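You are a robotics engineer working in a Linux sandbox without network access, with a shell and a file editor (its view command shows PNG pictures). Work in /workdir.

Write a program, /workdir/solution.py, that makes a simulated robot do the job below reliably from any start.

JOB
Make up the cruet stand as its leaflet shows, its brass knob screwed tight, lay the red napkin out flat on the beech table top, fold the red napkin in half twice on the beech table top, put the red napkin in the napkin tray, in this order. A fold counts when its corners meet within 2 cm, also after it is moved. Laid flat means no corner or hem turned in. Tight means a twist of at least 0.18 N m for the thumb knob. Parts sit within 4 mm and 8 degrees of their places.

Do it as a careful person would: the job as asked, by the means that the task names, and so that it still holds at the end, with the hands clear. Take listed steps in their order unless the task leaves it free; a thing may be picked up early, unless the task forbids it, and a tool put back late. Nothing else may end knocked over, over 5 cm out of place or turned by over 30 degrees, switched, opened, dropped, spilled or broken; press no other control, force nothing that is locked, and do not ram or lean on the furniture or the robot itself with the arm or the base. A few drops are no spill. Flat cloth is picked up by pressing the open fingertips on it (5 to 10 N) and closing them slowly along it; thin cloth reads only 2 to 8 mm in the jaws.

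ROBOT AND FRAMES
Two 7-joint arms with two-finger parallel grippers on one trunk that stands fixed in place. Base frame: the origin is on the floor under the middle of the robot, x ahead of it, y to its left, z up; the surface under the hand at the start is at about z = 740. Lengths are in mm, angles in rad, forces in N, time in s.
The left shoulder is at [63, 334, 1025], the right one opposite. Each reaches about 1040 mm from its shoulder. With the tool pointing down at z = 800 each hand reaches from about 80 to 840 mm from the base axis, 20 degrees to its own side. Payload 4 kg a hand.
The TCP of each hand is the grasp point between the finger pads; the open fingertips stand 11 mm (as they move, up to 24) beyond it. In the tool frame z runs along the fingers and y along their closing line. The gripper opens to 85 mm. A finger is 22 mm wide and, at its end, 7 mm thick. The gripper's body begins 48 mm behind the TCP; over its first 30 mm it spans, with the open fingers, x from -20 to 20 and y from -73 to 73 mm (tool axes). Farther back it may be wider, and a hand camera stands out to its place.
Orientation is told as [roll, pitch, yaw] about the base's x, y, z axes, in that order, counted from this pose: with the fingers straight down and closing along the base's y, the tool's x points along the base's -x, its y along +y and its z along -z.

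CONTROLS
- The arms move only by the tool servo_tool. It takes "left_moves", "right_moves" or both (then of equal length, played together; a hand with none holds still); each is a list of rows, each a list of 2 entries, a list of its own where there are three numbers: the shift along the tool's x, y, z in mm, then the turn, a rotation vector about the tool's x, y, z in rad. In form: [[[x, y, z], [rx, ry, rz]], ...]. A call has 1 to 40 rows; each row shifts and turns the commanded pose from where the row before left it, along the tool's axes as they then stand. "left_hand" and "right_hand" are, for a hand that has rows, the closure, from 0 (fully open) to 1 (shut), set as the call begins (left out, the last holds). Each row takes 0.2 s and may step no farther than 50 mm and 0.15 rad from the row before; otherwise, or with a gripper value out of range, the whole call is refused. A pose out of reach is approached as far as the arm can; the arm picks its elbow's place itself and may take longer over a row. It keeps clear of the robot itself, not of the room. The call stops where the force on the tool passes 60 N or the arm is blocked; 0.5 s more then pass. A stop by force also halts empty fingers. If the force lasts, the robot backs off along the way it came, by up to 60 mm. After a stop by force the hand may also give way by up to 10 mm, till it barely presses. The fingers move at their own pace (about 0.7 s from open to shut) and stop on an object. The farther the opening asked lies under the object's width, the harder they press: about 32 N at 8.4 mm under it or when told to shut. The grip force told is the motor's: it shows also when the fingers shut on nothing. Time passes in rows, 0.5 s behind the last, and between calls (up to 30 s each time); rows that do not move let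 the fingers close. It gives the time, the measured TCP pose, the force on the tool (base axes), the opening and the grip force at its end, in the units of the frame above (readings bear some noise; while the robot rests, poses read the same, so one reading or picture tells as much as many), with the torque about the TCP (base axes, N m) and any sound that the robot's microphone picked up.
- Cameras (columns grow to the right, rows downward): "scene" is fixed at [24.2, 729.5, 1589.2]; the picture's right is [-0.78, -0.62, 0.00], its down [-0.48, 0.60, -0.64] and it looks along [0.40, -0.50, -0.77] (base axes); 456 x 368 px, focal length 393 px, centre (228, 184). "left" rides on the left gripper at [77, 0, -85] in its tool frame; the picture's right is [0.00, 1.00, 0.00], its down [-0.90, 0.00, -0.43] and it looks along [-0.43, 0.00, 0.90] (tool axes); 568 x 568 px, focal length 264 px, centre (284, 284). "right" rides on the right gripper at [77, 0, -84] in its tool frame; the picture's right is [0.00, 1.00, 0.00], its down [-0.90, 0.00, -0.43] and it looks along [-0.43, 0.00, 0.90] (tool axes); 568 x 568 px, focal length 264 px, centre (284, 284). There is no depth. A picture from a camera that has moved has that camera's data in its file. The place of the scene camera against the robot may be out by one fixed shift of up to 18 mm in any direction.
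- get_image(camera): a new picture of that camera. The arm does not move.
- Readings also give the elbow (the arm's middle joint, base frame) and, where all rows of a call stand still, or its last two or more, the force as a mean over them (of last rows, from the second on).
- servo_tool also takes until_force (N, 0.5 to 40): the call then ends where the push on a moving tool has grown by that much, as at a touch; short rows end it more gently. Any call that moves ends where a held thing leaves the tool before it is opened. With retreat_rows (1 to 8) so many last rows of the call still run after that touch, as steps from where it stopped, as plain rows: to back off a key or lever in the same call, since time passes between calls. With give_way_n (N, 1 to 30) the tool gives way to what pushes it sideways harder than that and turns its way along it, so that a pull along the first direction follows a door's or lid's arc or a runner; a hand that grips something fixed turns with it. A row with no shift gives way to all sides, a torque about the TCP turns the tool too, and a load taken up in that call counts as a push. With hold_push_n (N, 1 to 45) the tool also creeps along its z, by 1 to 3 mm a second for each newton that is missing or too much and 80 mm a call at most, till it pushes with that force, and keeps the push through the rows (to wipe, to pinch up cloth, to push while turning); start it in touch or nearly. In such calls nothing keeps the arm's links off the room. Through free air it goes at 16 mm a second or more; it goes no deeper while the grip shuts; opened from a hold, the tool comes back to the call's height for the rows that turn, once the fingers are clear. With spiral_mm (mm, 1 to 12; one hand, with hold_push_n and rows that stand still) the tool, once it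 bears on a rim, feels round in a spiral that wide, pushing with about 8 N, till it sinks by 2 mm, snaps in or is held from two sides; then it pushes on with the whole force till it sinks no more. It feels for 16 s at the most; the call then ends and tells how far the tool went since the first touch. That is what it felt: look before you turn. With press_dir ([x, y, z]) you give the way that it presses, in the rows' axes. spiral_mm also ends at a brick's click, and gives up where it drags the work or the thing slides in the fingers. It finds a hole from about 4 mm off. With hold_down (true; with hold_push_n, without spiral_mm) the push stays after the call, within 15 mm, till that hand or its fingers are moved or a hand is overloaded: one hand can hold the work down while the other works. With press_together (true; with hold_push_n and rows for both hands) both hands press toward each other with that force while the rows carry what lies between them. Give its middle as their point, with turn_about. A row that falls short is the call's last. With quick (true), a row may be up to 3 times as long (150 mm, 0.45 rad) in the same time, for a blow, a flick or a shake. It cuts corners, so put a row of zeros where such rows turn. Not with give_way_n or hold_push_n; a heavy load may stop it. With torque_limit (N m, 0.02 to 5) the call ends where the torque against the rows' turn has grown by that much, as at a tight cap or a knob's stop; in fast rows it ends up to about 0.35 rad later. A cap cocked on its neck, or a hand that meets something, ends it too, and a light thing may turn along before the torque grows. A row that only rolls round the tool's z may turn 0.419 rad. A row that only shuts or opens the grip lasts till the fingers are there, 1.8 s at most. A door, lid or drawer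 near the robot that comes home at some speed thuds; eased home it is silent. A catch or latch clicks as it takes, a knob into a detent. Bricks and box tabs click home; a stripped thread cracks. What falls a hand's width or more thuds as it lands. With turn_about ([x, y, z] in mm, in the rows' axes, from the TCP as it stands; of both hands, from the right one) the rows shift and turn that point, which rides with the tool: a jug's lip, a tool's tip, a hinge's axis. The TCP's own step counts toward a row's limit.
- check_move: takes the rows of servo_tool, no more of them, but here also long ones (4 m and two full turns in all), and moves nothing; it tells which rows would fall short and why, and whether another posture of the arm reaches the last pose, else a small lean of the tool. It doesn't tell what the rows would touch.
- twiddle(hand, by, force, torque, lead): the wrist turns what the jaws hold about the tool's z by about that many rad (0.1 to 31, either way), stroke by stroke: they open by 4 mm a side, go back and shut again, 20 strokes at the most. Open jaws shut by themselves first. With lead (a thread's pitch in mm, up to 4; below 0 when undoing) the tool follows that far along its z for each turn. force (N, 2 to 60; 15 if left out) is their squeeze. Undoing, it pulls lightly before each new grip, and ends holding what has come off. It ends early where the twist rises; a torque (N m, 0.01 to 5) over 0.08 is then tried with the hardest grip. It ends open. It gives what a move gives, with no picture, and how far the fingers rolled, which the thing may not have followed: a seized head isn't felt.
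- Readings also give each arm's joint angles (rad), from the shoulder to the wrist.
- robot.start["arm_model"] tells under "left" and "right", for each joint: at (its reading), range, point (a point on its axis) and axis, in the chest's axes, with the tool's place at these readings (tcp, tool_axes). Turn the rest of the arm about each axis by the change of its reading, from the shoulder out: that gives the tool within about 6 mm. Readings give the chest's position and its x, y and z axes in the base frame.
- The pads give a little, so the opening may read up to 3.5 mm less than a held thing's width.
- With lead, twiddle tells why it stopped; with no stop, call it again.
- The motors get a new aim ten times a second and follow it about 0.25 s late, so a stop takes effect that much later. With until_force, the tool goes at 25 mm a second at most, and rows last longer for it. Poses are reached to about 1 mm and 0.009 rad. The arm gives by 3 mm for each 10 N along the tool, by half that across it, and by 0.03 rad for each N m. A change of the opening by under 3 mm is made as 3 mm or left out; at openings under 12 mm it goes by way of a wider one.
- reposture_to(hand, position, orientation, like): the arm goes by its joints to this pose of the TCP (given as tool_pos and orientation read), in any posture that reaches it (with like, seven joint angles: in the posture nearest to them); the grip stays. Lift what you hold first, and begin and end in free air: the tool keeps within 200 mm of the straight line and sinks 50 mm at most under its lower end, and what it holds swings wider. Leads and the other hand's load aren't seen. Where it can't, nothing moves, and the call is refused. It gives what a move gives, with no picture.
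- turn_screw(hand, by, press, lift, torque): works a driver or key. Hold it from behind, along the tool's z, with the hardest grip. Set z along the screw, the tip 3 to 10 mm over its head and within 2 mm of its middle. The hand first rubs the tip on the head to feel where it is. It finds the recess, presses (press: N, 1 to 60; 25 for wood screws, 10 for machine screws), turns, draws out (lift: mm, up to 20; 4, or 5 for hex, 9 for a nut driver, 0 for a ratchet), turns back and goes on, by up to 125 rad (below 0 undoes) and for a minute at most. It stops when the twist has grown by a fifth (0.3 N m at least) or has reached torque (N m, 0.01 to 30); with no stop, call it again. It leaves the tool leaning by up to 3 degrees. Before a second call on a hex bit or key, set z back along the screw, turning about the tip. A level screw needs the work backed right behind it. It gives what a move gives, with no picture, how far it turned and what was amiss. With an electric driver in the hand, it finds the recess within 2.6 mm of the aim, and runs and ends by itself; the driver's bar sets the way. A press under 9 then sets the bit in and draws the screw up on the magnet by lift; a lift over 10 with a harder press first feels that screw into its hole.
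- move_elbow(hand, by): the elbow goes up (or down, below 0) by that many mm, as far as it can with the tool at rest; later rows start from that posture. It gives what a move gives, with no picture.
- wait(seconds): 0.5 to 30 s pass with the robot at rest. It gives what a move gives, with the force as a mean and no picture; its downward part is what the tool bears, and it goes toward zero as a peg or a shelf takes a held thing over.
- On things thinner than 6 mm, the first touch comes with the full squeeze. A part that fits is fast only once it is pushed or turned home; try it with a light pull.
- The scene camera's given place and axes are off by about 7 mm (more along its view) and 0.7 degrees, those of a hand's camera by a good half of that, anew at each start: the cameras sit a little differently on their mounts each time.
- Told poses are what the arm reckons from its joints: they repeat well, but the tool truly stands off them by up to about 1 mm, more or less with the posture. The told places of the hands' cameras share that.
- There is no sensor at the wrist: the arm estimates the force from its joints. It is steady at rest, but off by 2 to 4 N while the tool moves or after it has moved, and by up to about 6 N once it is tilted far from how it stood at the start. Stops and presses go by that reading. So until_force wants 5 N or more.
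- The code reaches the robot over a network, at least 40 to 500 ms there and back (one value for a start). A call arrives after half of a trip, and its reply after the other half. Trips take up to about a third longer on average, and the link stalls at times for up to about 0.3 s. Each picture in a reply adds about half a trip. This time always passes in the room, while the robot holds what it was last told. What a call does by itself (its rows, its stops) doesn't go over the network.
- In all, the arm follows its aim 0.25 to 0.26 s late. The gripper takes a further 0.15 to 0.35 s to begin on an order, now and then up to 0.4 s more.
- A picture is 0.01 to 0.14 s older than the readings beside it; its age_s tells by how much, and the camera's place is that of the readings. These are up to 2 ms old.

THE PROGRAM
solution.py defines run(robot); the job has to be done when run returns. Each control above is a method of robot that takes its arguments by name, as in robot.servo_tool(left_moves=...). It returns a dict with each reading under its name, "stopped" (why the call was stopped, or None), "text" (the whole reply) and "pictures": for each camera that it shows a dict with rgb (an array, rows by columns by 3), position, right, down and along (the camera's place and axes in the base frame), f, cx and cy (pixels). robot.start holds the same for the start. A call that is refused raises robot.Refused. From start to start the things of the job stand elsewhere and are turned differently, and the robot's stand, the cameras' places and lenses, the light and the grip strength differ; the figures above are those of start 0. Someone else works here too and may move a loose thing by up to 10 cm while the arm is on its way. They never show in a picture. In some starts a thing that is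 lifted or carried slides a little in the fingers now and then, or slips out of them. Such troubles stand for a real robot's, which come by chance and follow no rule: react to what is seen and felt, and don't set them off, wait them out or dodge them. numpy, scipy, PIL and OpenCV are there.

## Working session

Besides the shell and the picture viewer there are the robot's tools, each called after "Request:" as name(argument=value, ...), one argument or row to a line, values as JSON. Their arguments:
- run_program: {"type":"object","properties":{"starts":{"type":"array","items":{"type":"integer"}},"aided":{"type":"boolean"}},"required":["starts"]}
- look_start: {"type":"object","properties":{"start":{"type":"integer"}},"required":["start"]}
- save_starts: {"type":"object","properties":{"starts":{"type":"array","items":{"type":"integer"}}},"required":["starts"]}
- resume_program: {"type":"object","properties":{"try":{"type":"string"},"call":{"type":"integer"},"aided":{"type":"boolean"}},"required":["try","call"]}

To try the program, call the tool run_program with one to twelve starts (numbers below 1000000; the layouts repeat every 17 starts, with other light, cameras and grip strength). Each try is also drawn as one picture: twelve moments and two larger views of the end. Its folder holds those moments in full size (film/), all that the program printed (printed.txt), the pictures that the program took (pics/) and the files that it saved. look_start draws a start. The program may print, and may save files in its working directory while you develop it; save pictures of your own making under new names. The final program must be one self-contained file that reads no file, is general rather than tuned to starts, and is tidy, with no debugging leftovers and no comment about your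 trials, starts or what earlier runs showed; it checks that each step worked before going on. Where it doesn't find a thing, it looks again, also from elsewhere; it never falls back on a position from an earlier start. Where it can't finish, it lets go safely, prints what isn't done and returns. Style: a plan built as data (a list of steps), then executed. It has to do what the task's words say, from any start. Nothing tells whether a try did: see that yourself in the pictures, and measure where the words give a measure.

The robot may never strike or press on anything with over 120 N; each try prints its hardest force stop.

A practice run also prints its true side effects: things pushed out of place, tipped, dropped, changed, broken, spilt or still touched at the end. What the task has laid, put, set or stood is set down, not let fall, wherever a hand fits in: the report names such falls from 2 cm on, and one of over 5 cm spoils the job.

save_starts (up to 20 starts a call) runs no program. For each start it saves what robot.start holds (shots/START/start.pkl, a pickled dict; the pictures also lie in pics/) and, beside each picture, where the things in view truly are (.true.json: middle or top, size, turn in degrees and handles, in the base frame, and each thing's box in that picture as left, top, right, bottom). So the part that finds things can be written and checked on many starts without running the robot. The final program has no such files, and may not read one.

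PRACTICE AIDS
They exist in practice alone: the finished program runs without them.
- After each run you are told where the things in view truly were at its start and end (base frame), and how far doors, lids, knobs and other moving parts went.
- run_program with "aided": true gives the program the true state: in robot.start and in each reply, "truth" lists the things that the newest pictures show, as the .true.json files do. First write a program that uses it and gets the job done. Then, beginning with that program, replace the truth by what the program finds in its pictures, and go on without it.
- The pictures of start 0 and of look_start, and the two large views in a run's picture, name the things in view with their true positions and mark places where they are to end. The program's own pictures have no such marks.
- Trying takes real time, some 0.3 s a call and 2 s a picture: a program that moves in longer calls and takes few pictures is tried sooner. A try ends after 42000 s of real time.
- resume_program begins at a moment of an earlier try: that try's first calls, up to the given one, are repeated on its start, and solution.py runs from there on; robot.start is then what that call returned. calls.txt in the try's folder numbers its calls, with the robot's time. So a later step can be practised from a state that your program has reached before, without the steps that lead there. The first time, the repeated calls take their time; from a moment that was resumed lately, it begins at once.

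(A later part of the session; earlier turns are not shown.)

```bash
cd /workdir && cat src/a_core.py; cat exp/dv2.py; cat dv.py
```

```text
"""Cruet stand and napkin: assemble the stand, then spread, fold and stow the napkin."""
import collections
import contextlib
import functools
import itertools

import cv2
import numpy as np
from scipy import ndimage, optimize, spatial
from scipy.spatial.transform import Rotation

HANDS = ("left", "right")
UP = np.array([0.0, 0.0, 1.0])
TOOL_DOWN = np.diag([-1.0, 1.0, -1.0])
FULL_OPENING = 85.0


class Failed(Exception):
    """A step did not work out; the plan may try it again."""


class OutOfReach(Failed):
    """An arm fell short of a pose."""


# ---------------------------------------------------------------- geometry

def unit(v):
    v = np.asarray(v, float)
    return v / max(np.linalg.norm(v), 1e-9)


def turn(rotvec):
    return Rotation.from_rotvec(rotvec).as_matrix()


def rotvec_of(matrix):
    return Rotation.from_matrix(matrix).as_rotvec()


def wrap(angle):
    return (angle + np.pi) % (2 * np.pi) - np.pi


def heading(angle):
    return np.array([np.cos(angle), np.sin(angle), 0.0])


def bearing(v):
    return float(np.arctan2(v[1], v[0]))


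def at(xy, z):
    return np.array([xy[0], xy[1], z], float)


def apart(a, b):
    return float(np.hypot(a[0] - b[0], a[1] - b[1]))


def down(yaw=0.0, lean=0.0, toward=None):
    """Tool axes: fingers down, camera trailing behind heading `yaw`, tips leaning `toward` a heading."""
    toward = yaw if toward is None else toward
    return turn(np.cross(heading(toward), UP) * lean) @ turn(UP * yaw) @ TOOL_DOWN


def tip_reach(opening):
    """How far the fingertips stand beyond the TCP at this opening."""
    return float(np.interp(opening, [0, 20, 36, 50, 65, 85], [24.0, 23.8, 22.5, 20.5, 17.5, 11.0]))


# ---------------------------------------------------------------- arm model

class Arm:
    """Kinematics of one arm, to foresee what it reaches and how its wrist winds up."""

    def __init__(self, model, chest):
        self.zero = np.array(model["at"])
        self.limit = np.array(model["range"])
        self.points = np.array(model["point"]) + chest
        self.axes = np.array([unit(a) for a in model["axis"]])
        self.tcp = np.array(model["tcp"]) + chest
        self.tool = Rotation.from_matrix(np.array(model["tool_axes"]).T).as_matrix()
        self.shoulder = self.points[1]

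    def forward(self, q):
        spins = turn(self.axes * (q - self.zero)[:, None])
        rot, shift, points, axes = np.eye(3), np.zeros(3), [], []
        for spin, point, axis in zip(spins, self.points, self.axes):
            points.append(rot @ point + shift)
            axes.append(rot @ axis)
            shift = shift + rot @ (point - spin @ point)
            rot = rot @ spin
        return rot @ self.tcp + shift, rot @ self.tool, np.array(points), np.array(axes)

    def follow(self, q, poses):
        """Joint angles after tracking these poses with an endless last joint, and the worst miss in mm."""
        q, worst = np.array(q, float), 0.0
        low, high = self.limit[:6, 0] + 0.05, self.limit[:6, 1] - 0.05
        low[3] = 0.25
        for position, axes in poses:
            for _ in range(8):
                p, r, points, joints = self.forward(q)
                error = np.r_[(position - p) / 300, rotvec_of(axes @ r.T)]
                if np.linalg.norm(error) < 0.004:
                    break
                jac = np.vstack([np.cross(joints, p - points).T / 300, joints.T])
                ease = np.r_[np.clip(np.minimum(q[:6] - low, high - q[:6]) / 0.3, 0.15, 1), 1]
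                step = ease * (jac.T @ np.linalg.solve(jac * ease @ jac.T + 2e-3 * np.eye(6), error))
                q += step / max(1.0, np.abs(step).max() / 0.4)
                q[:6] = np.clip(q[:6], low, high)
            worst = max(worst, 300 * np.linalg.norm(error))
        return q, worst

    def stretch(self, position, axes):
        """Share of the arm's length that it takes to put the wrist behind this pose."""
        hand = np.linalg.norm(self.tcp - self.points[5])
        length = np.linalg.norm(self.points[3] - self.points[1]) + np.linalg.norm(self.points[5] - self.points[3])
        return np.linalg.norm(position - hand * axes[:, 2] - self.shoulder) / length


# ---------------------------------------------------------------- motion

def glide(start, end, count, spin=0):
    """Poses on the straight way from one pose to another, with `spin` more full turns of the wrist."""
    swing = rotvec_of(start[1].T @ end[1])
    return [(start[0] + (end[0] - start[0]) * t, start[1] @ turn(swing * t) @ turn(UP * 2 * np.pi * spin * t))
            for t in np.arange(1, count + 1) / count]


def rows_along(start, path):
    """The servo rows that lead from a pose through these others."""
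    return [[(r.T @ (position - p)).tolist(), rotvec_of(r.T @ axes).tolist()]
            for (p, r), (position, axes) in zip([start, *path], path)]


def rows_needed(start, end, step, spin=0, swing=0.14):
    twist = rotvec_of(start[1].T @ end[1])
    angle = np.hypot(np.linalg.norm(twist[:2]), twist[2] + 2 * np.pi * spin)
    if spin:
        angle += np.linalg.norm(twist[:2])
    return int(max(1, np.ceil(np.linalg.norm(end[0] - start[0]) / step), np.ceil(angle / swing)))


class Body:
    """The robot's two hands: readings, the poses last commanded, and moves in the base frame."""

    def __init__(self, robot):
        self.robot = robot
        self.now = dict(robot.start)
        chest = np.array(self.now["chest position"], float)
        self.arms = {h: Arm(robot.start["arm_model"][h], chest) for h in HANDS}
        self.aim = {h: self.pose(h) for h in HANDS}
        self.heeds_losses = True

    def pose(self, hand):
        axes = Rotation.from_euler("xyz", self.now[hand + "_orientation"]).as_matrix() @ TOOL_DOWN
        return np.array(self.now[hand + "_tool_pos"], float), axes

    def width(self, hand):
        return self.now[hand + "_grip_width"]

    def force(self, hand):
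        return np.array(self.now[hand + "_wrist_force"], float)

    def joints(self, hand):
        return np.array(self.now[hand + "_joint angles"], float)

    def call(self, control, **arguments):
        try:
            reply = getattr(self.robot, control)(**arguments)
        except self.robot.Refused as refusal:
            raise Failed(f"{control} was refused: {refusal}") from refusal
        self.now.update(reply)
        return reply

    def play(self, paths, opening=None, **options):
        """Lead the hands through these poses, one a row. Tells whether an awaited touch ended the move."""
        for hand, width in (opening or {}).items():
            options[hand + "_hand"] = float(np.clip(1 - width / FULL_OPENING, 0, 1))
        total = len(next(iter(paths.values())))
        for first in range(0, total, 40):
            moves = {}
            for hand, path in paths.items():
                moves[hand + "_moves"] = rows_along(self.aim[hand], path[first:first + 40])
                self.aim[hand] = path[first:first + 40][-1]
            reply = self.call("servo_tool", **moves, **options)
            stopped = reply["stopped"]
            for hand in paths:
                (p, r), (aim_p, aim_r) = self.pose(hand), self.aim[hand]
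                miss = max(np.linalg.norm(p - aim_p), 100 * np.linalg.norm(rotvec_of(r.T @ aim_r)))
                if stopped or miss > 2.5:
                    self.aim[hand] = (p, r)
                if miss > 10 and not stopped and any(hand in key and "out of reach" in key for key in reply):
                    raise OutOfReach(f"the {hand} hand cannot reach {np.round(aim_p)}")
            if stopped and ("spiral_mm" in options or "until_force" in options and "changed by" in stopped):
                return True
            if stopped and (self.heeds_losses or "left the tool" not in stopped):
                raise Failed(stopped)
        return False

    def reaches(self, hand, poses):
        """Ask the robot whether the hand gets through these poses from where it is."""
        reply = self.robot.check_move(**{hand + "_moves": rows_along(self.aim[hand], poses)})
        return "fall short" not in reply["text"]

    def untangle(self, hand, position, axes):
        """Bring an arm into a pose by its joints, with its elbow straight up."""
        arm, like = self.arms[hand], np.array([0, 0.6, 0, 1.2, 0, 1.35, 0])
        for _ in range(4):
            like[[2, 4]] = 0
            like, _ = arm.follow(like, glide(arm.forward(like)[:2], (position, axes), 12))
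        self.call("reposture_to", hand=hand, position=position.tolist(), like=np.clip(wrap(like), -3, 3).tolist(),
                  orientation=Rotation.from_matrix(axes @ TOOL_DOWN).as_euler("xyz").tolist())
        self.aim[hand] = self.pose(hand)

    def foresee(self, hand, poses):
        """Joint angles and worst miss if the hand went through these poses by the short way."""
        way, last = [], self.aim[hand]
        for pose in poses:
            way += glide(last, pose, rows_needed(last, pose, 80, swing=0.35))
            last = pose
        return self.arms[hand].follow(self.joints(hand), way)

    def move(self, goals, step=45.0, swing=0.14, unwind=False, then=(), **options):
        """Move hands straight to {hand: (position, axes)}; with `unwind` the wrist may go the long way round."""
        goals = {h: (np.array(p, float), self.aim[h][1] if r is None else r) for h, (p, r) in goals.items()}
        spins = dict.fromkeys(goals, 0)
        if unwind:
            for hand, goal in goals.items():
                joints = np.array([self.foresee(hand, [goal, *then][:n + 1])[0] for n in range(len(then) + 1)])
                winding = joints[:, 6] + 0.85 * joints[:, 4]
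                middle = (winding.max() + winding.min()) / 2
                if np.abs(joints[:, 6]).max() > 2.6 and abs(middle) > np.pi + 0.2:
                    arm = self.arms[hand]
                    spins[hand] = -int(np.sign(middle) * np.sign(arm.axes[6] @ arm.tool[:, 2]))
        count = max(rows_needed(self.aim[h], g, step, spins[h], swing) for h, g in goals.items())
        return self.play({h: glide(self.aim[h], g, count, spins[h]) for h, g in goals.items()}, **options)

    def go(self, hand, position, axes=None, opening=None, **options):
        opening = None if opening is None else {hand: opening}
        return self.move({hand: (position, axes)}, opening=opening, **options)

    def shift(self, hand, by, **options):
        return self.go(hand, self.aim[hand][0] + np.array(by, float), **options)

    def jaws(self, hand, opening, rows=1, **options):
        return self.play({hand: [self.aim[hand]] * rows}, {hand: opening}, **options)

    def leaning(self, hand, position, axes, most=0.97):
        """These axes, with the fingers leaned away from the shoulder as far as it takes to reach a position."""
        arm = self.arms[hand]
        hinge = np.cross(heading(bearing(position - arm.shoulder)), UP)
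        leaned = [turn(hinge * lean) @ axes for lean in np.arange(0, 0.9, 0.04)]
        return next((r for r in leaned if arm.stretch(position, r) < most), leaned[-1])

    def settle(self, hand, position, axes, within=0.6):
        """Trim the commanded pose till the measured one is where it should be."""
        for _ in range(4):
            p, r = self.pose(hand)
            if np.linalg.norm(position - p) < within and np.linalg.norm(rotvec_of(r.T @ axes)) < 0.008:
                break
            aim_p, aim_r = self.aim[hand]
            self.go(hand, aim_p + 0.8 * (position - p), turn(0.8 * rotvec_of(axes @ r.T)) @ aim_r)
# dev hooks for the integrated program
VERB=[1]
KN2={}
def nap(b):
    t=thing(b,'red napkin')
    if t: KN2['n']=t
    return KN2.get('n')
def corners(b): return np.array(nap(b)['own_corners'])
_s=[0]
def save(im,name):
    _s[0]+=1; cv2.imwrite(f's{_s[0]:02d}_{name}.png',im[:,:,::-1])
def snap(b,name,cam='scene',c=(520,60)):
    p=pic(b,cam); im=p['rgb']
    if cam=='scene':
        v=at(c,830)-p['position']; u=int(p['cx']+p['f']*(v@p['right'])/(v@p['along'])); w=int(p['cy']+p['f']*(v@p['down'])/(v@p['along']))
        im=cv2.resize(cv2.copyMakeBorder(im,130,130,130,130,0)[w:w+260,u:u+260],(520,520),interpolation=cv2.INTER_CUBIC)
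    save(im,name)
_vinit=View.__init__
def _v2(self,picture,*a): _vinit(self,picture,*a); self.rgb=np.ascontiguousarray(picture['rgb'])
View.__init__=_v2
def spread(C): return int(max(np.linalg.norm(p-q) for p in C for q in C))
def brief(C):
    I=lambda v:np.round(v).astype(int).tolist()
    if spread(C)<75:
        o=np.argsort(C[:,2]); H=C*[1,1,0]
        return 'order',''.join(map(str,o)),I(C[o[0]]),I(C[o[1:]]-C[o[0]]),'SPREAD',spread(C),spread(H)
    for a,b,c,d in ((0,1,3,2),(0,3,1,2)):
        if max(np.linalg.norm(C[a]-C[b]),np.linalg.norm(C[c]-C[d]))<75:
            out=[]
            for i,j in sorted(((a,b),(c,d)),key=lambda p:-C[p[0]][1]):
                if C[i][2]>C[j][2]: i,j=j,i
                out+=[f'{i}{j}',I(C[i]),I(C[j]-C[i])]
            return out
    return (I(C),)
def shot(nk,cl,name,marks=(),half=260,c=None):
    b=nk.body; c=nk.spot+[30,0,0] if c is None else c; g=(np.arange(400)-199.5)*half/200
    P=mesh(c[0]-g,c[1]-g,cl.level); im=np.zeros((400,400,3),np.uint8)
    for v in cl.views[::-1]:
        px=v.project(P).astype(np.float32); m=v.sees(P)>0.5
        im[m]=cv2.remap(v.rgb,px[...,0],px[...,1],cv2.INTER_CUBIC)[m]
    uv=lambda k:(int(200+(c[1]-k[1])*200/half),int(200+(c[0]-k[0])*200/half))
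    C=corners(b); pk=cl.peaks()
    for i,k in enumerate(C): cv2.circle(im,uv(k),2,(0,255,255),-1); cv2.putText(im,str(i),(uv(k)[0]+4,uv(k)[1]-4),0,.45,(0,255,255),1)
    for k in marks: cv2.drawMarker(im,uv(k),(0,255,0),cv2.MARKER_CROSS,12,2)
    for p in pk: cv2.putText(im,f'{p.likeness*10:.0f}',uv(p.point-18*p.inward),0,.5,(255,255,255),2)
    cv2.putText(im,f"{_os.path.basename(_os.getcwd())[-8:]} #{_n[0]} {nap(b)['lies_open']} a{cl.area/SIDE**2:.2f}",(4,392),0,.55,(0,255,0),2)
    save(im,name); log(f'>> {name} call',_n[0],'t',b.now['time_s'],'open',nap(b)['lies_open'],'area',round(cl.area/SIDE**2,3),*brief(C))
def keep(nk):
    w,c=nk.place,nk.cruet
    _pickle.dump(dict(eyes={h:(e.mount,e.beech) for h,e in w.eyes.items()},table=dict(w.table.__dict__),stand=(c.stand.middle,c.stand.angle,c.stand.tints),board=c.board,
       boxes=[(x.middle,x.angle) for x in (nk.tray,nk.basket)],spot=nk.spot),open('state.pkl','wb'))
DEVCAMS={}
def DEV(o,tag,level=1,cloth=None,points=None):
    if cloth is not None:
        keep(o); return shot(o,cloth,tag,list((points or {}).values()),*((130,cloth.middle) if cloth.area<0.33*SIDE**2 and tag!='look' else ()))
    if not hasattr(o,'body'): return log('>>  ',tag)
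    b=o.body
    if level>VERB[0] and tag not in DEVCAMS: return log('>>  ',tag) if level<3 else None
    for h in DEVCAMS.get(tag,''): snap(b,tag+h,{'l':'left','r':'right','s':'scene'}[h])
    if not DEVCAMS.get(tag): pic(b,'scene')
    C=corners(b); hs=getattr(o,'hands',o)
    log(f'>>   {tag:8s} #{_n[0]}',*brief(C),'tips',[(hs.tips(h).round().astype(int).tolist(),b.width(h)) for h in HANDS])
def resumed(robot,run):
    import glob
    w=Workplace(robot); st=_pickle.load(open(glob.glob(f'/workdir/runs/{run}*/state.pkl')[0],'rb'))
    for h,(m,be) in st['eyes'].items(): w.eyes[h].mount,w.eyes[h].beech=m,be
    w.table=Table.__new__(Table); w.table.__dict__.update(st['table'])
    c=Cruet(w); c.stand=Stand(*st['stand']); c.board=st['board']; c.fitted=list(SHAPES)
    nk=Napkin(w,c); w.body.heeds_losses=False
    if 'boxes' in st: nk.tray,nk.basket=[Box(k,*a) for k,a in zip((TRAY,BASKET),st['boxes'])]; nk.spot=st['spot']
    return nk,w.body
def oblique(nk,name,p,frm,h='right',dist=150,lean=0.8):
    """view of point p from the side `frm` (bearing)"""
    b=nk.body; R=down(frm,-lean); cam=at(p+dist*heading(frm),TABLE+135); pos=cam-R@np.array([77,0,-85.])
    nk.place.travel(h,pos,down(frm),opening=85); b.go(h,at(pos,pos[2]+30),R); v=nk.place.look(h); u=v.project(at(p,748)).astype(int)
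    im=cv2.copyMakeBorder(v.rgb,100,100,100,100,0)[u[1]+20:u[1]+180,u[0]+20:u[0]+180]; save(cv2.resize(im,(400,400),interpolation=cv2.INTER_CUBIC),name)
    b.go(h,at(pos,900),down(frm))
"""offline: exec the sources, load the hand views of a run"""
import glob,pickle,cv2,numpy as np,re
exec(''.join(open(f).read() for f in sorted(glob.glob('/workdir/src/[a-y]_*.py'))))
def records(run):
    with open(glob.glob(f'/workdir/runs/{run}*/data.pkl')[0] if '_' not in run else f'/workdir/runs/{run}/data.pkl','rb') as f:
        while True:
            try: yield pickle.load(f)
            except EOFError: return
def eyes(s):
    E={}
    st=pickle.load(open(f'/workdir/shots/{s}/start.pkl','rb'))
    for h in HANDS:
        E[h]=Eye(); ax=Rotation.from_euler('xyz',st[h+'_orientation']).as_matrix()@TOOL_DOWN
        calibrate(E[h],[View(st['pictures'][h],E[h],(np.array(st[h+'_tool_pos']),ax),85)])
    return E
def view(r,E):
    p=dict(r['pic']); p['rgb']=cv2.imdecode(p['png'],1); h=r['cam']; n=r['now']
    v=View(p,E[h],(np.array(n[h+'_tool_pos']),Rotation.from_euler('xyz',n[h+'_orientation']).as_matrix()@TOOL_DOWN),n[h+'_grip_width']); v.rgb=p['rgb']; v.n=r['n']; v.cam=h
    t=[t for t in r['truth'] or [] if t['name']=='red napkin']; v.C=np.array(t[0]['own_corners']) if t else None; v.open=t[0].get('lies_open') if t else None
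    return v
def views(run,s=0):
    E=eyes(s); return [view(r,E) for r in records(run) if r['cam']!='scene']
def top(v,pts):
    px=v.project(pts).astype(np.float32); return cv2.remap(v.rgb,px[...,0],px[...,1],cv2.INTER_LINEAR)
def up(im): return np.ascontiguousarray(im[::-1,::-1])
def state(s,run='087'):
    st=pickle.load(open(f'/workdir/runs/{run}_start{s}/state.pkl','rb')); E={}
    for h,(m,b) in st['eyes'].items(): E[h]=Eye(); E[h].mount,E[h].beech=m,b
    return E,st
def rsurvey(s):
    E,st=state(s); return [view(r,E) for r in records(f'087_start{s}') if r['tag']=='rsurvey'],st
def selfcal(run,h='left'):
    E={k:Eye() for k in HANDS}; R=[r for r in records(run) if r['cam']==h]
    vs=[view(r,E) for r in R[:7]]; calibrate(E[h],vs[:4]); stand=find_stand(vs[:4]); stand=find_stand(vs[6:7])
    refine_mount(E[h],stand,vs[:4],[v for v in vs if fit_stand([v],stand)[1]>60])
    return {r['n']:view(r,E) for r in R}
def svs(run):
    d=glob.glob(f'/workdir/runs/{run}*')[0]; st=pickle.load(open(d+'/state.pkl','rb')); E={}
    for h,(m,b) in st['eyes'].items(): E[h]=Eye(); E[h].mount,E[h].beech=m,b
    out=[]
    for r in records(d.split('/')[-1]):
        if r['cam']!='scene': v=view(r,E); v.tag=r['tag']; out.append(v)
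    return out,st
def rect(v,c,half=130,n=400,z=743,marks=()):
    g=(np.arange(n)-(n-1)/2)*half*2/n; im=top(v,mesh(c[0]-g,c[1]-g,z)).copy()
    for k in marks: cv2.circle(im,(int(n/2+(c[1]-k[1])*n/2/half),int(n/2+(c[0]-k[0])*n/2/half)),2,(0,255,255),-1)
    cv2.putText(im,f'{v.n}{v.cam[0]}',(3,14),0,.5,(255,255,0),1); return im
def sheet(ims,cols,name='/workdir/v/a.png'):
    ims=list(ims)+[np.zeros_like(ims[0])]*(-len(ims)%cols)
    cv2.imwrite(name,np.vstack([np.hstack(ims[i:i+cols]) for i in range(0,len(ims),cols)])[:,:,::-1])
def dataset(kind,pick=lambda r:True,pat='*',folder='ds2'):
    for f in sorted(glob.glob(f'/workdir/{folder}/{pat}.pkl')):
        st,rs=pickle.load(open(f,'rb')); E={}
        for h,(m,b) in st['eyes'].items(): E[h]=Eye(); E[h].mount,E[h].beech=m,b
        for r in rs:
            if r['kind']==kind and pick(r):
                v=view(r,E); v.run=r['run']; v.tag=r['tag']; v.st=st; yield v
```

```bash
cd /workdir && cat src/e_cruet.py
```

```text
# ---------------------------------------------------------------- making up the cruet stand

PAD = 12.0
YAWS = np.radians(np.arange(0, 360, 7.5))
TIP_LEAN = np.radians(62)
THREAD_LEAD = 1.5
KNOB_TORQUES = (0.3, 0.3, 0.3, 0.24, 0.24, 0.22, 0.22)


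class Cruet:
    """The left hand's work on the cruet stand."""

    hand = "left"

    def __init__(self, place):
        self.place, self.body = place, place.body
        self.stand, self.board, self.held = None, np.zeros((0, 3)), None
        self.loose, self.fitted, self.mirages, self.surveys = {}, [], [], 0

    # ---- looking

    def survey(self):
        """Look over the left half of the table from four sides, each time from a little elsewhere."""
        place, eye = self.place, self.place.eyes[self.hand]
        aside = 45 * heading(2.4 * self.surveys) * min(self.surveys, 1)
        self.surveys += 1
        place.park("right")
        views = [place.view_from(self.hand, aside + [x, y, 1090], down(0, lean))
                 for x, y, lean in ((420, 470, 0), (420, 110, 0), (610, 110, 0.2), (610, 470, 0.2))]
        if self.stand is None:
            calibrate(eye, views)
            stand = find_stand(views)
            place.table = Table(views, stand)
            close = [place.view_from(self.hand, at(stand.middle - 20 * heading(yaw), 930), down(yaw))
                     for yaw in (0, 2.1, -2.1)]
            stand = read_wells(close, find_stand(close[-1:]))
            unmoved = [view for view in views + close if fit_stand([view], stand)[1] > 60]
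            self.stand = refine_mount(eye, stand, views, unmoved)
        else:
            self.stand = find_stand(views, self.stand)
        self.loose = {}
        for shape in SHAPES:
            part = None if shape in self.fitted else self.search(views, shape)
            if part:
                self.loose[shape] = part
        if POST in self.loose and self.loose[POST].foot[2] > BOARD_TOP - 4:
            self.board = fit_board(views, self.loose[POST])

    def search(self, views, shape, near=None):
        """Find a loose part on the table, else on the stand."""
        def allowed(points):
            fine = self.place.table.may_bear(points) & ((self.stand.outside_by(points) < 4) == on_stand)
            if near is not None:
                fine &= np.linalg.norm((points - near)[..., :2], axis=-1) < 140
            others = [part for part in self.loose.values() if part.shape is not shape] + self.fitted_parts()
            for other in others + [part for part in self.mirages if part.shape is shape]:
                for share in (-0.3, 0, 0.3):
                    along = other.middle + other.axis * share * other.shape.height
                    fine &= np.linalg.norm((points - along)[..., :2], axis=-1) > other.shape.radius + 6
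            return fine

        for on_stand, grounds in ((False, [TABLE, BOARD_TOP] if shape is POST else [TABLE]),
                                  (True, [STAND_TOP, WELL_FLOOR])):
            part = find_part(views, shape, allowed, grounds)
            if part or near is not None and self.stand.outside_by(near) > 30:
                return part
        return None

    def views_around(self, point, height):
        """Three pictures of a place: from either side, and last from over it."""
        return [self.place.view_from(self.hand, at(point + offset, height), TOOL_DOWN)
                for offset in ([10, -75, 0], [10, 75, 0], [0, 0, 0])]

    def examine(self, shape):
        """Find a loose part and take a close look at it."""
        for _ in range(5):
            if shape not in self.loose:
                self.survey()
            rough = self.loose.pop(shape, None)
            if rough is None:
                continue
            views = self.views_around(rough.middle, CLEAR + 14)
            found = self.search(views, shape, near=rough.middle)
            if found and apart(found.middle, rough.middle) < 30:
                part = study_part(views, found)
                if shape is KNOB and part.toppled and not part.inverted and part.axis @ rough.axis < 0:
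                    part = Part(shape, part.middle, -part.swing, part.score)
                if part.score > 0.35 and min(part.shows_in([view]) for view in views) > 0.1:
                    self.loose[shape] = part
                    return part
                self.mirages.append(found)
            elif found:
                self.loose[shape] = found
        self.mirages = []
        raise Failed(f"the {shape.name} was not found")

    def home(self, shape):
        """A part as it sits when it is fitted."""
        if shape in BOTTLES:
            return Part(shape, self.stand.seat(shape.tint) + UP * shape.height / 2)
        return Part(shape, self.stand.middle + UP * (shape.height / 2 + (POST.height if shape is KNOB else 0)))

    def fitted_parts(self):
        return [self.home(shape) for shape in self.fitted]

    def look_at_stand(self):
        views = self.views_around(self.stand.middle - [25, 0, 0], 950)
        try:
            self.stand = find_stand(views, self.stand)
        except Failed:
            self.survey()
            views = self.views_around(self.stand.middle - [25, 0, 0], 950)
            self.stand = find_stand(views, self.stand)
        return views

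    def tell_wells_apart(self, views):
        """The stand may have turned along with the knob, so see anew which well is which."""
        def agreement(stand):
            return sum(Part(shape, stand.seat(tint) + UP * shape.height / 2).shows_in(views) if shape in self.fitted
                       else mean_tint(views, tint, stand.seat(tint) + 7 * ring(12)).mean() for shape, tint in BOTTLES.items())

        stands = [Stand(self.stand.middle, self.stand.angle + quarter * np.pi / 2, self.stand.tints) for quarter in range(4)]
        log(">>   wells", [round(agreement(stand), 1) for stand in stands])
        self.stand = max(stands, key=agreement)

    def is_home(self, views, shape):
        """Whether a part shows in its place, in all views or in the one where the post hides it least."""
        home = self.home(shape)

        def shows(some):
            part = fit_outline(some, home, np.eye(3), [1, 1, 3, FIXED, FIXED], (5, 3, 2))
            log("   home", shape.name, len(some), part.score, part.shows_in(some), part.middle - home.middle)
            return part.score + 0.4 * part.shows_in(some) > 0.48 and np.linalg.norm(part.middle - home.middle) < 5

        behind = unit(at(home.middle - self.stand.middle, 0))
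        return shows(views) or shape in BOTTLES and shows([min(views, key=lambda v: unit(at(home.middle - v.camera()[0], 0)) @ behind)])

    # ---- choosing poses

    def obstacles(self, without):
        parts = [part for part in (*self.loose.values(), *self.fitted_parts()) if part.shape is not without]
        return np.vstack([self.stand.cloud(), self.board, self.place.table.leaflet_cloud()]
                         + [part.cloud() for part in parts])

    def rate(self, poses, opening, cloud):
        """How good these poses are for the hand, by room around it, reach and wrist; below 0 is no good."""
        arm, worth, wrist = self.body.arms[self.hand], [], []
        for index, (position, axes) in enumerate(poses):
            near = cloud[np.linalg.norm(cloud - position, axis=1) < 330]
            room = clearance(position, axes, opening, near) if len(near) else np.inf
            if room < 1.5 or arm.stretch(position, axes) > 0.99:
                return -1.0
            joints, miss = self.body.foresee(self.hand, poses[:index + 1])
            worth.append(20 + min(room, 12) - min(miss, 30) - 30 * max(abs(joints[5]) - 1.85, 0))
            wrist.append(joints[6])
        winding = abs(wrap((max(wrist) + min(wrist)) / 2)) + np.ptp(wrist) / 2
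        return min(worth) - 30 * max(winding - 2.6, 0)

    def grip_pose(self, part, axes):
        """The pose that has a part's gripping place between the pads, with the fingers off the ground."""
        shape = part.shape
        height = shape.height - shape.grip_height if part.inverted else shape.grip_height
        position = part.foot + part.axis * height - PAD * axes[:, 2]
        ground = max(part.middle[2] - shape.half_height(part.tilt), TABLE)
        return at(position, max(position[2], ground + 2.5 + droop(axes, 2 * shape.radius))), axes

    def grip_from_above(self, part, leans=(0.0,), shifts=(0.0,)):
        outward = bearing(part.middle - self.body.arms[self.hand].shoulder)
        lying = 0.3 < part.tilt < 2.8
        yaws = bearing(part.axis) + np.add.outer([0, np.pi], [-0.2, 0, 0.2]).ravel() if lying else YAWS
        cloud, opening = self.obstacles(part.shape), 2 * part.shape.radius + 18
        for lean, shift in itertools.product(leans, shifts):
            options = [self.grip_pose(part.moved(shift, np.eye(3)), down(yaw, lean, outward)) for yaw in yaws]
            rated = [(self.rate([pose], opening, cloud) + np.cos(yaw) - 40 * abs(pose[1][2, 1]) * (not lying)
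                      - 10 * abs(pose[1][:, 1] @ part.axis) * lying, pose) for yaw, pose in zip(yaws, options)]
            worth, pose = max(rated, key=lambda option: option[0])
            if worth > 5:
                return pose
        return None

    def any_grip(self, part):
        """A grip that will do to move a part, however awkward: leaned, or off its usual place."""
        shifts = np.outer((0, 14, -18, -36, -50), part.axis) if part.shape is POST and part.toppled else np.outer((0, 5, 10), UP)
        return self.grip_from_above(part, (0.0, 0.25, -0.2, 0.5, -0.4), shifts)

    def tipping(self, part, way, cloud):
        """The worth, the grip and the last pose for tipping a part so that its end along `way` comes down."""
        shape = part.shape
        grip = self.grip_pose(part, down(way + np.pi, TIP_LEAN, way))
        swing = turn(np.cross(UP, heading(way)) * np.pi / 2)
        after = (grip[0] + UP * max(shape.grip_height - shape.radius, 3), swing @ grip[1])
        return self.rate([grip, after], 2 * shape.radius + 18, cloud), grip, after

    def tipping_ways(self, spot):
        """The headings in which the arm can tip a thing: about at right angles to its reach."""
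        return bearing(spot - self.body.arms[self.hand].shoulder) + np.array([-1.2, -0.8, -1.6, 1.2, 0.8, 1.6])

    def best_tipping(self, part):
        """Hover over a part ready to tip it where it lies; None if the arm can't do that there."""
        ways = self.tipping_ways(part.middle) if part.inverted else [bearing(-part.axis)]
        cloud = self.obstacles(part.shape)
        options = sorted((self.tipping(part, way, cloud) for way in ways), key=lambda option: -option[0])
        for worth, grip, after in options[:2]:
            if worth > 25:
                self.hover(part, grip, then=[after])
                if self.body.reaches(self.hand, [grip, (grip[0] + 60 * UP, grip[1]), (grip[0] + 60 * UP, after[1]), after]):
                    return grip, after
        return None

    def free_spots(self, cloud, here):
        """Other places on the table with much room around them, at an easy reach; the best first."""
        table = self.place.table
        spots = mesh(np.arange(table.front + 90, table.leaflet_foot - 80, 20),
                     np.arange(table.left - 520, table.left - 60, 20), TABLE).reshape(-1, 3)
        room = np.linalg.norm(spots[:, None, :2] - cloud[None, ::3, :2], axis=2).min(1)
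        reach = np.linalg.norm((spots - self.body.arms[self.hand].shoulder)[:, :2], axis=1)
        chosen = [here]
        for index in np.argsort(np.maximum(np.abs(reach - 510) - 60, 0) - np.minimum(room, 110)):
            if len(chosen) < 50 and room[index] > 35 and all(apart(spots[index], other) > 35 for other in chosen):
                chosen.append(spots[index])
        if len(chosen) == 1:
            raise Failed("there is no free spot on the table")
        return chosen[1:]

    # ---- handling

    def in_hand(self):
        position, axes = self.body.pose(self.hand)
        return self.held.moved(position, axes)

    def hold(self, part):
        position, axes = self.body.pose(self.hand)
        self.held = part.moved(-axes.T @ position, axes.T)

    def check_width(self, shape):
        if not -8 < self.body.width(self.hand) - 2 * shape.radius < 9:
            raise Failed(f"the {shape.name} is not between the fingers")

    def hover(self, part, grip, then=()):
        self.place.travel(self.hand, *grip, CLEAR + droop(grip[1], 0), opening=2 * part.shape.radius + 18, then=then)

    def pick_up(self, part, grip):
        """Take a part that the hand hovers over."""
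        body, place, hand, shape = self.body, self.place, self.hand, part.shape
        position, axes = grip
        place.lower(hand, position, axes)
        body.settle(hand, position, axes)
        views = [place.look(hand)]
        seen = fit_outline(views, part, np.eye(3), [3, 3, FIXED, FIXED, FIXED])
        sight = np.linspace(views[0].camera()[0], part.middle + 10 * UP, 30)
        hidden = np.linalg.norm(self.obstacles(shape)[:, None] - sight[:-5], axis=2).min() < 8
        if hidden or apart(seen.middle, part.middle) < 2.5:
            seen = part
        if not hidden and (seen.shows_in(views) < 0.15 or apart(seen.middle, part.middle) > 6):
            raise Failed(f"the {shape.name} is no longer where it was")
        body.settle(hand, position + seen.middle - part.middle, axes)
        body.jaws(hand, 0)
        self.check_width(shape)
        del self.loose[shape]
        self.hold(seen)
        self.held = self.held.moved([0, -self.held.middle[1], 0], np.eye(3))
        width = body.width(hand)
        body.shift(hand, 25 * UP, step=10)
        self.check_width(shape)
        if part.tilt < 0.1 and body.width(hand) < width - 3:
            body.go(hand, position + 15 * UP, until_force=6)
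            self.release()
            raise Failed(f"the {shape.name} has slid in the fingers")

    def draw_in(self):
        """Bring a part that was taken near the table's edge farther in, as low as the things around it allow."""
        table, (position, axes) = self.place.table, self.body.aim[self.hand]
        inward = np.array([max(table.front + 120 - position[0], 0), min(table.left - 110 - position[1], 0), 0])
        cloud, load = self.obstacles(self.held.shape), np.vstack([self.held.cloud()[::4] @ axes.T - sag * UP for sag in (0, 15)])
        for rise, swing in itertools.product(range(0, 100, 20), (0, 0.5, -0.5)) if np.linalg.norm(inward) > 20 else ():
            way = np.linspace(0, 1, 9)[:, None] * (turn(UP * swing) @ inward) + position + rise * UP
            if all(clearance(point, axes, self.body.width(self.hand), cloud) > 6
                   and spatial.distance.cdist(load + point, cloud).min() > 10 for point in way):
                return self.body.play({self.hand: glide((position, axes), (way[0], axes), 3) + [(p, axes) for p in way[1:]]})

    def carry(self, position, axes):
        """Bring the held part over a position, above all else on the table."""
        if self.body.aim[self.hand][0][2] < CLEAR:
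            self.draw_in()
        level = CLEAR + max(np.linalg.norm(self.held.cloud(), axis=1).max(), droop(axes, 0))
        self.place.travel(self.hand, position, axes, level)
        self.check_width(self.held.shape)

    def release(self):
        self.body.jaws(self.hand, 2 * self.held.shape.radius + 14)
        self.held = None
        position, axes = self.body.aim[self.hand]
        above = at(position, max(position[2] + 15, CLEAR + droop(axes, 0)))
        self.body.go(self.hand, above, self.body.leaning(self.hand, above, axes, 0.99), step=25)

    def touch_down(self, lowest, highest, force=6):
        """Lower the hand till the part bears, which it can between two heights of the TCP; gives the height."""
        height = np.inf
        for _ in range(6):
            touched = self.body.go(self.hand, at(self.body.aim[self.hand][0], lowest), until_force=force)
            before, height = height, self.body.pose(self.hand)[0][2]
            if not touched or height < highest or before - height < 3:
                break
        return height

    def set_down(self, spot, axes):
        """Put the held part on the table at a spot, with the hand in these axes."""
        part = self.held.moved(np.zeros(3), axes)
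        position = at(spot, TABLE + part.shape.half_height(part.tilt)) - part.middle
        self.place.lower(self.hand, at(position, min(position[2] + 45, self.body.aim[self.hand][0][2])), axes)
        self.touch_down(position[2] - 12, position[2] + 8)
        self.loose[part.shape] = self.in_hand()
        self.release()

    def put_aside(self):
        """Take the held part to a free spot; unless it is upright, to one where it can be tipped up."""
        part, axes = self.in_hand(), self.body.aim[self.hand][1]
        shape, cloud = part.shape, self.obstacles(part.shape)
        spots = self.free_spots(cloud, part.middle)
        spot = spots[0]
        if part.toppled:
            def worth(option):
                ways = option[1] + np.array([-0.08, 0.08])
                poses = zip(*resting(shape, np.array([[*option[0][:2], way + np.pi] for way in ways]), TABLE, np.pi / 2))
                return min(round(self.tipping(Part(shape, *pose), way, cloud)[0]) for pose, way in zip(poses, ways))

            spot, way = max(((spot, way) for spot in spots for way in self.tipping_ways(spot)), key=worth)
            if not part.inverted:
                axes = turn(UP * (way - bearing(-part.axis))) @ axes
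        self.carry(at(spot - axes @ self.held.middle, CLEAR), axes)
        self.set_down(spot, axes)

    def fetch(self, shape):
        """Get a part upright into the hand, first standing it up or bringing it in reach if need be."""
        for _ in range(7):
            part = self.examine(shape)
            upright = part.tilt < 0.1 and part.score > (0.7 if shape is KNOB else 0.45)
            grip = self.grip_from_above(part) if upright else None
            if grip:
                self.hover(part, grip)
                return self.pick_up(part, grip)
            tip = self.best_tipping(part) if part.toppled else None
            if tip:
                grip, (_, tipped) = tip
                self.pick_up(part, grip)
                self.body.shift(self.hand, 35 * UP, step=15)
                try:
                    self.body.go(self.hand, self.body.aim[self.hand][0], tipped, swing=0.1)
                except OutOfReach:
                    tipped = grip[1]
                self.set_down(part.middle, tipped)
                continue
            grip = self.any_grip(part)
            neighbours = [other for other in self.loose.values() if 0 < apart(other.middle, part.middle) < 100]
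            if grip is None and neighbours:
                part = self.examine(min(neighbours, key=lambda other: apart(other.middle, part.middle)).shape)
                grip = self.any_grip(part)
            if grip is None:
                raise Failed(f"there is no room for the fingers around the {shape.name}")
            self.hover(part, grip)
            self.pick_up(part, grip)
            self.put_aside()
        raise Failed(f"the {shape.name} would not stand upright")

    def pose_over(self, foot, axes):
        """The TCP position that puts the held part's foot at a point."""
        return foot - axes @ self.held.foot

    def present(self, shape, entry):
        """Bring the held part's foot just over the place where it goes in, at the height `entry`."""
        cloud, home = self.obstacles(shape), self.home(shape)
        inward = bearing(self.stand.middle - home.middle) if shape in BOTTLES else 0.0

        def worth(yaw):
            poses = [(self.pose_over(at(home.foot, z), down(yaw)), down(yaw)) for z in (home.foot[2], entry + 10)]
            rating = self.rate(poses, 2 * shape.radius + 14, cloud[cloud[:, 2] > STAND_TOP])
            return rating + 4 * np.cos(yaw - inward) if rating > 0 else -9

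        yaw = max(YAWS, key=worth)
        if worth(yaw) < 0:
            raise Failed(f"the hand has no way to the place of the {shape.name}")
        axes = down(yaw)
        self.carry(self.pose_over(home.foot, axes), axes)
        view = self.place.look(self.hand)
        self.stand = find_stand([view], self.stand)
        if apart(self.home(shape).middle, home.middle) > 8:
            return self.present(shape, entry)
        slid = max((self.in_hand().moved(-UP * by, np.eye(3)) for by in range(-2, 22, 2)),
                   key=lambda part: fit_outline([view], part, axes, [FIXED] * 5, (2,)).score)
        seen = fit_outline([view], slid, axes, [0.1, FIXED, 3, FIXED, FIXED], (3, 2))
        if seen.score < (0.33 if shape is KNOB else 0.25):
            raise Failed(f"the {shape.name} has turned in the fingers")
        self.hold(seen)
        position = self.pose_over(at(self.home(shape).foot, entry + 6), axes)
        self.place.lower(self.hand, position, axes)
        self.body.settle(self.hand, position, axes)
        return position[2] - 6

    def insert(self, shape, entry):
        """Lower the held part into its place, feeling for the opening if it meets the rim."""
        rim = self.present(shape, entry)
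        seated = rim - entry + self.home(shape).foot[2]
        height = self.touch_down(seated - 8, rim + 4)
        if height > seated + 3:
            self.body.play({self.hand: [self.body.aim[self.hand]] * 2}, hold_push_n=8, spiral_mm=5)
            height = self.touch_down(seated - 8, seated + 4, force=9)
        if height > seated + 22:
            raise Failed(f"the {shape.name} does not go home")

    # ---- steps

    def fit(self, shape):
        """Put the post over the rod, or a bottle into the well of its colour."""
        if shape not in self.loose and self.is_home(self.look_at_stand(), shape):
            return self.fitted.append(shape)
        self.fetch(shape)
        self.insert(shape, STAND_TOP if shape in BOTTLES else ROD_TOP)
        self.release()
        if not self.is_home(self.look_at_stand(), shape):
            raise Failed(f"the {shape.name} does not sit in its place")
        self.fitted.append(shape)

    def knob_height(self):
        """How far the knob stands over its seat, or None if it isn't on the rod."""
        views, home = self.look_at_stand(), self.home(KNOB)
        self.tell_wells_apart(views)
        rough = max((home.moved(UP * rise, np.eye(3)) for rise in range(0, 15, 2)),
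                    key=lambda part: part.shows_in(views, alone=True))
        part = fit_outline(views, rough, np.eye(3), [2, 2, 4, FIXED, FIXED], (4, 3, 2))
        on_rod = part.shows_in(views) > 0.3 and apart(part.middle, home.middle) < 4
        return part.middle[2] - home.middle[2] if on_rod else None

    def twist_knob(self, by, torque=KNOB_TORQUES[0]):
        """Turn the knob on; tells whether it came tight."""
        reply = self.body.call("twiddle", hand=self.hand, by=by, lead=THREAD_LEAD, torque=torque)
        self.body.aim[self.hand] = self.body.pose(self.hand)
        return "torque asked for" in (reply["stopped"] or "")

    def start_knob(self):
        if KNOB not in self.loose and self.knob_height() is not None:
            return
        self.fetch(KNOB)
        rim = self.pose_over(at(self.stand.middle, ROD_TOP), TOOL_DOWN)[2]
        self.present(KNOB, ROD_TOP)
        if self.touch_down(rim - 8, rim + 4, force=5) < rim - 6:
            raise Failed("the knob missed the rod")
        self.twist_knob(9)
        self.release()
        if self.knob_height() is None:
            raise Failed("the knob did not take the thread")

    def tighten_knob(self):
        rise = self.knob_height()
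        if rise is None:
            self.start_knob()
            rise = self.knob_height() or 0.0
        position = self.home(KNOB).middle + UP * (rise + PAD + 1)
        self.place.travel(self.hand, position, TOOL_DOWN, ROD_TOP + 55, opening=44)
        self.place.lower(self.hand, position, TOOL_DOWN)
        self.body.settle(self.hand, position, TOOL_DOWN)
        tight = any(self.twist_knob(31, torque) for torque in KNOB_TORQUES[0 if rise > 2 else 2:])
        self.body.shift(self.hand, 45 * UP, step=20)
        rise = self.knob_height()
        if not tight or rise is None or rise > 3.5:
            raise Failed("the knob is not screwed down tight")
        self.fitted = [shape for shape in self.fitted if shape is not KNOB] + [KNOB]

    def move_stand(self, spot):
        """Carry the stand by its top to a spot, just off the table; if it comes down on something, less far."""
        body, place, hand = self.body, self.place, self.hand
        top, width = (self.home(KNOB).middle, 2 * KNOB.radius) if KNOB in self.fitted else (at(self.stand.middle, ROD_TOP - 3), 8)
        way = at(spot, 0) - at(top, 0)
        yaw = bearing(top + way / 2 - body.arms[hand].shoulder)
        axes = min((body.leaning(hand, end + 50 * UP, down(yaw)) for end in (top, top + way)), key=lambda r: -r[2, 2])
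        position = top - PAD * axes[:, 2] + UP * 11 * abs(axes[2, 0])
        place.travel(hand, position, axes, ROD_TOP + 55, opening=44)
        place.lower(hand, position, axes)
        body.jaws(hand, 0)
        if abs(body.width(hand) - width) > 7:
            raise Failed("the cruet stand is not between the fingers")
        for share in (1, 0.75, 0.5, 0):
            body.go(hand, at(body.aim[hand][0], position[2] + 11), step=4)
            body.go(hand, position + share * way + 11 * UP, step=10)
            if self.lower_stand(position + share * way):
                break
        body.jaws(hand, 44)
        body.shift(hand, 45 * UP, step=20)
        self.stand = Stand(top + share * way, self.stand.angle, self.stand.tints)
        self.look_at_stand()

    def lower_stand(self, position):
        """Lower the hand till the stand bears; tells whether it got down to the table."""
        for _ in range(5):
            self.body.go(self.hand, position - UP, step=4)
            if self.body.pose(self.hand)[0][2] < position[2] + 2.5:
                return True
            if self.body.force(self.hand)[2] > -3:
                break
        return False

    def stand_spots(self):
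        """Places on the beech top to which the stand can be carried straight, past all that lies about."""
        table, here = self.place.table, self.stand.middle
        spots = mesh(np.arange(table.front + 100, table.leaflet_foot - 100, 10),
                     np.arange(table.left - 450, table.left - 95, 10), STAND_TOP).reshape(-1, 3)
        cloud = np.vstack([self.board, table.leaflet_cloud()[:1]] + [part.cloud() for part in self.loose.values()])
        axes = turn(UP * (self.stand.angle - np.pi / 4))
        local, ways = (cloud[::2] - here) @ axes, (spots - here) @ axes
        least = np.minimum(np.abs(local[:, :2]).max(1) - 0.5, STAND_HALF + 10)
        free = [(np.abs(local - share * ways[:, None])[..., :2].max(2) > least).all(1) for share in np.linspace(0, 1, 16)]
        return spots[np.all(free, 0)]

    def bring_stand_in_reach(self):
        arm = self.body.arms[self.hand]

        def stretch(middle):
            return max(arm.stretch(at(middle + self.stand.well(index) - self.stand.middle, 860), TOOL_DOWN)
                       for index in range(4))

        if stretch(self.stand.middle) > 0.995:
            spots = [spot for spot in self.stand_spots() if stretch(spot) < 0.97]
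            if spots:
                self.move_stand(min(spots, key=lambda spot: apart(spot, self.stand.middle)))

    def clear_stand_away(self):
        """Move the finished stand to the left, so that the middle of the table is free."""
        arm = self.body.arms[self.hand]
        spots = [spot for spot in self.stand_spots() if arm.stretch(at(spot, 930), TOOL_DOWN) < 0.97]
        if spots:
            best = max(spots, key=lambda spot: spot[1] - 0.1 * apart(spot, self.stand.middle))
            if best[1] > self.stand.middle[1] + 25:
                self.move_stand(best)

    def check(self):
        """Make sure that all parts still sit in their places."""
        views = self.look_at_stand()
        for shape in BOTTLES:
            if not self.is_home(views, shape):
                self.fitted = [other for other in self.fitted if other is not shape]
                self.fit(shape)

    def let_go(self):
        """Set down what the hand still holds and draw it clear; what is known of the parts no longer counts."""
        body, hand = self.body, self.hand
        body.play({hand: [body.aim[hand]] * 3})
        if self.held is not None and body.width(hand) > 8:
            try:
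                self.put_aside()
            except Failed:
                self.touch_down(TABLE + 20, TABLE + 30)
        self.held, self.loose = None, {}
        body.jaws(hand, max(body.width(hand) + 14, 44))
        self.place.withdraw(hand)
```

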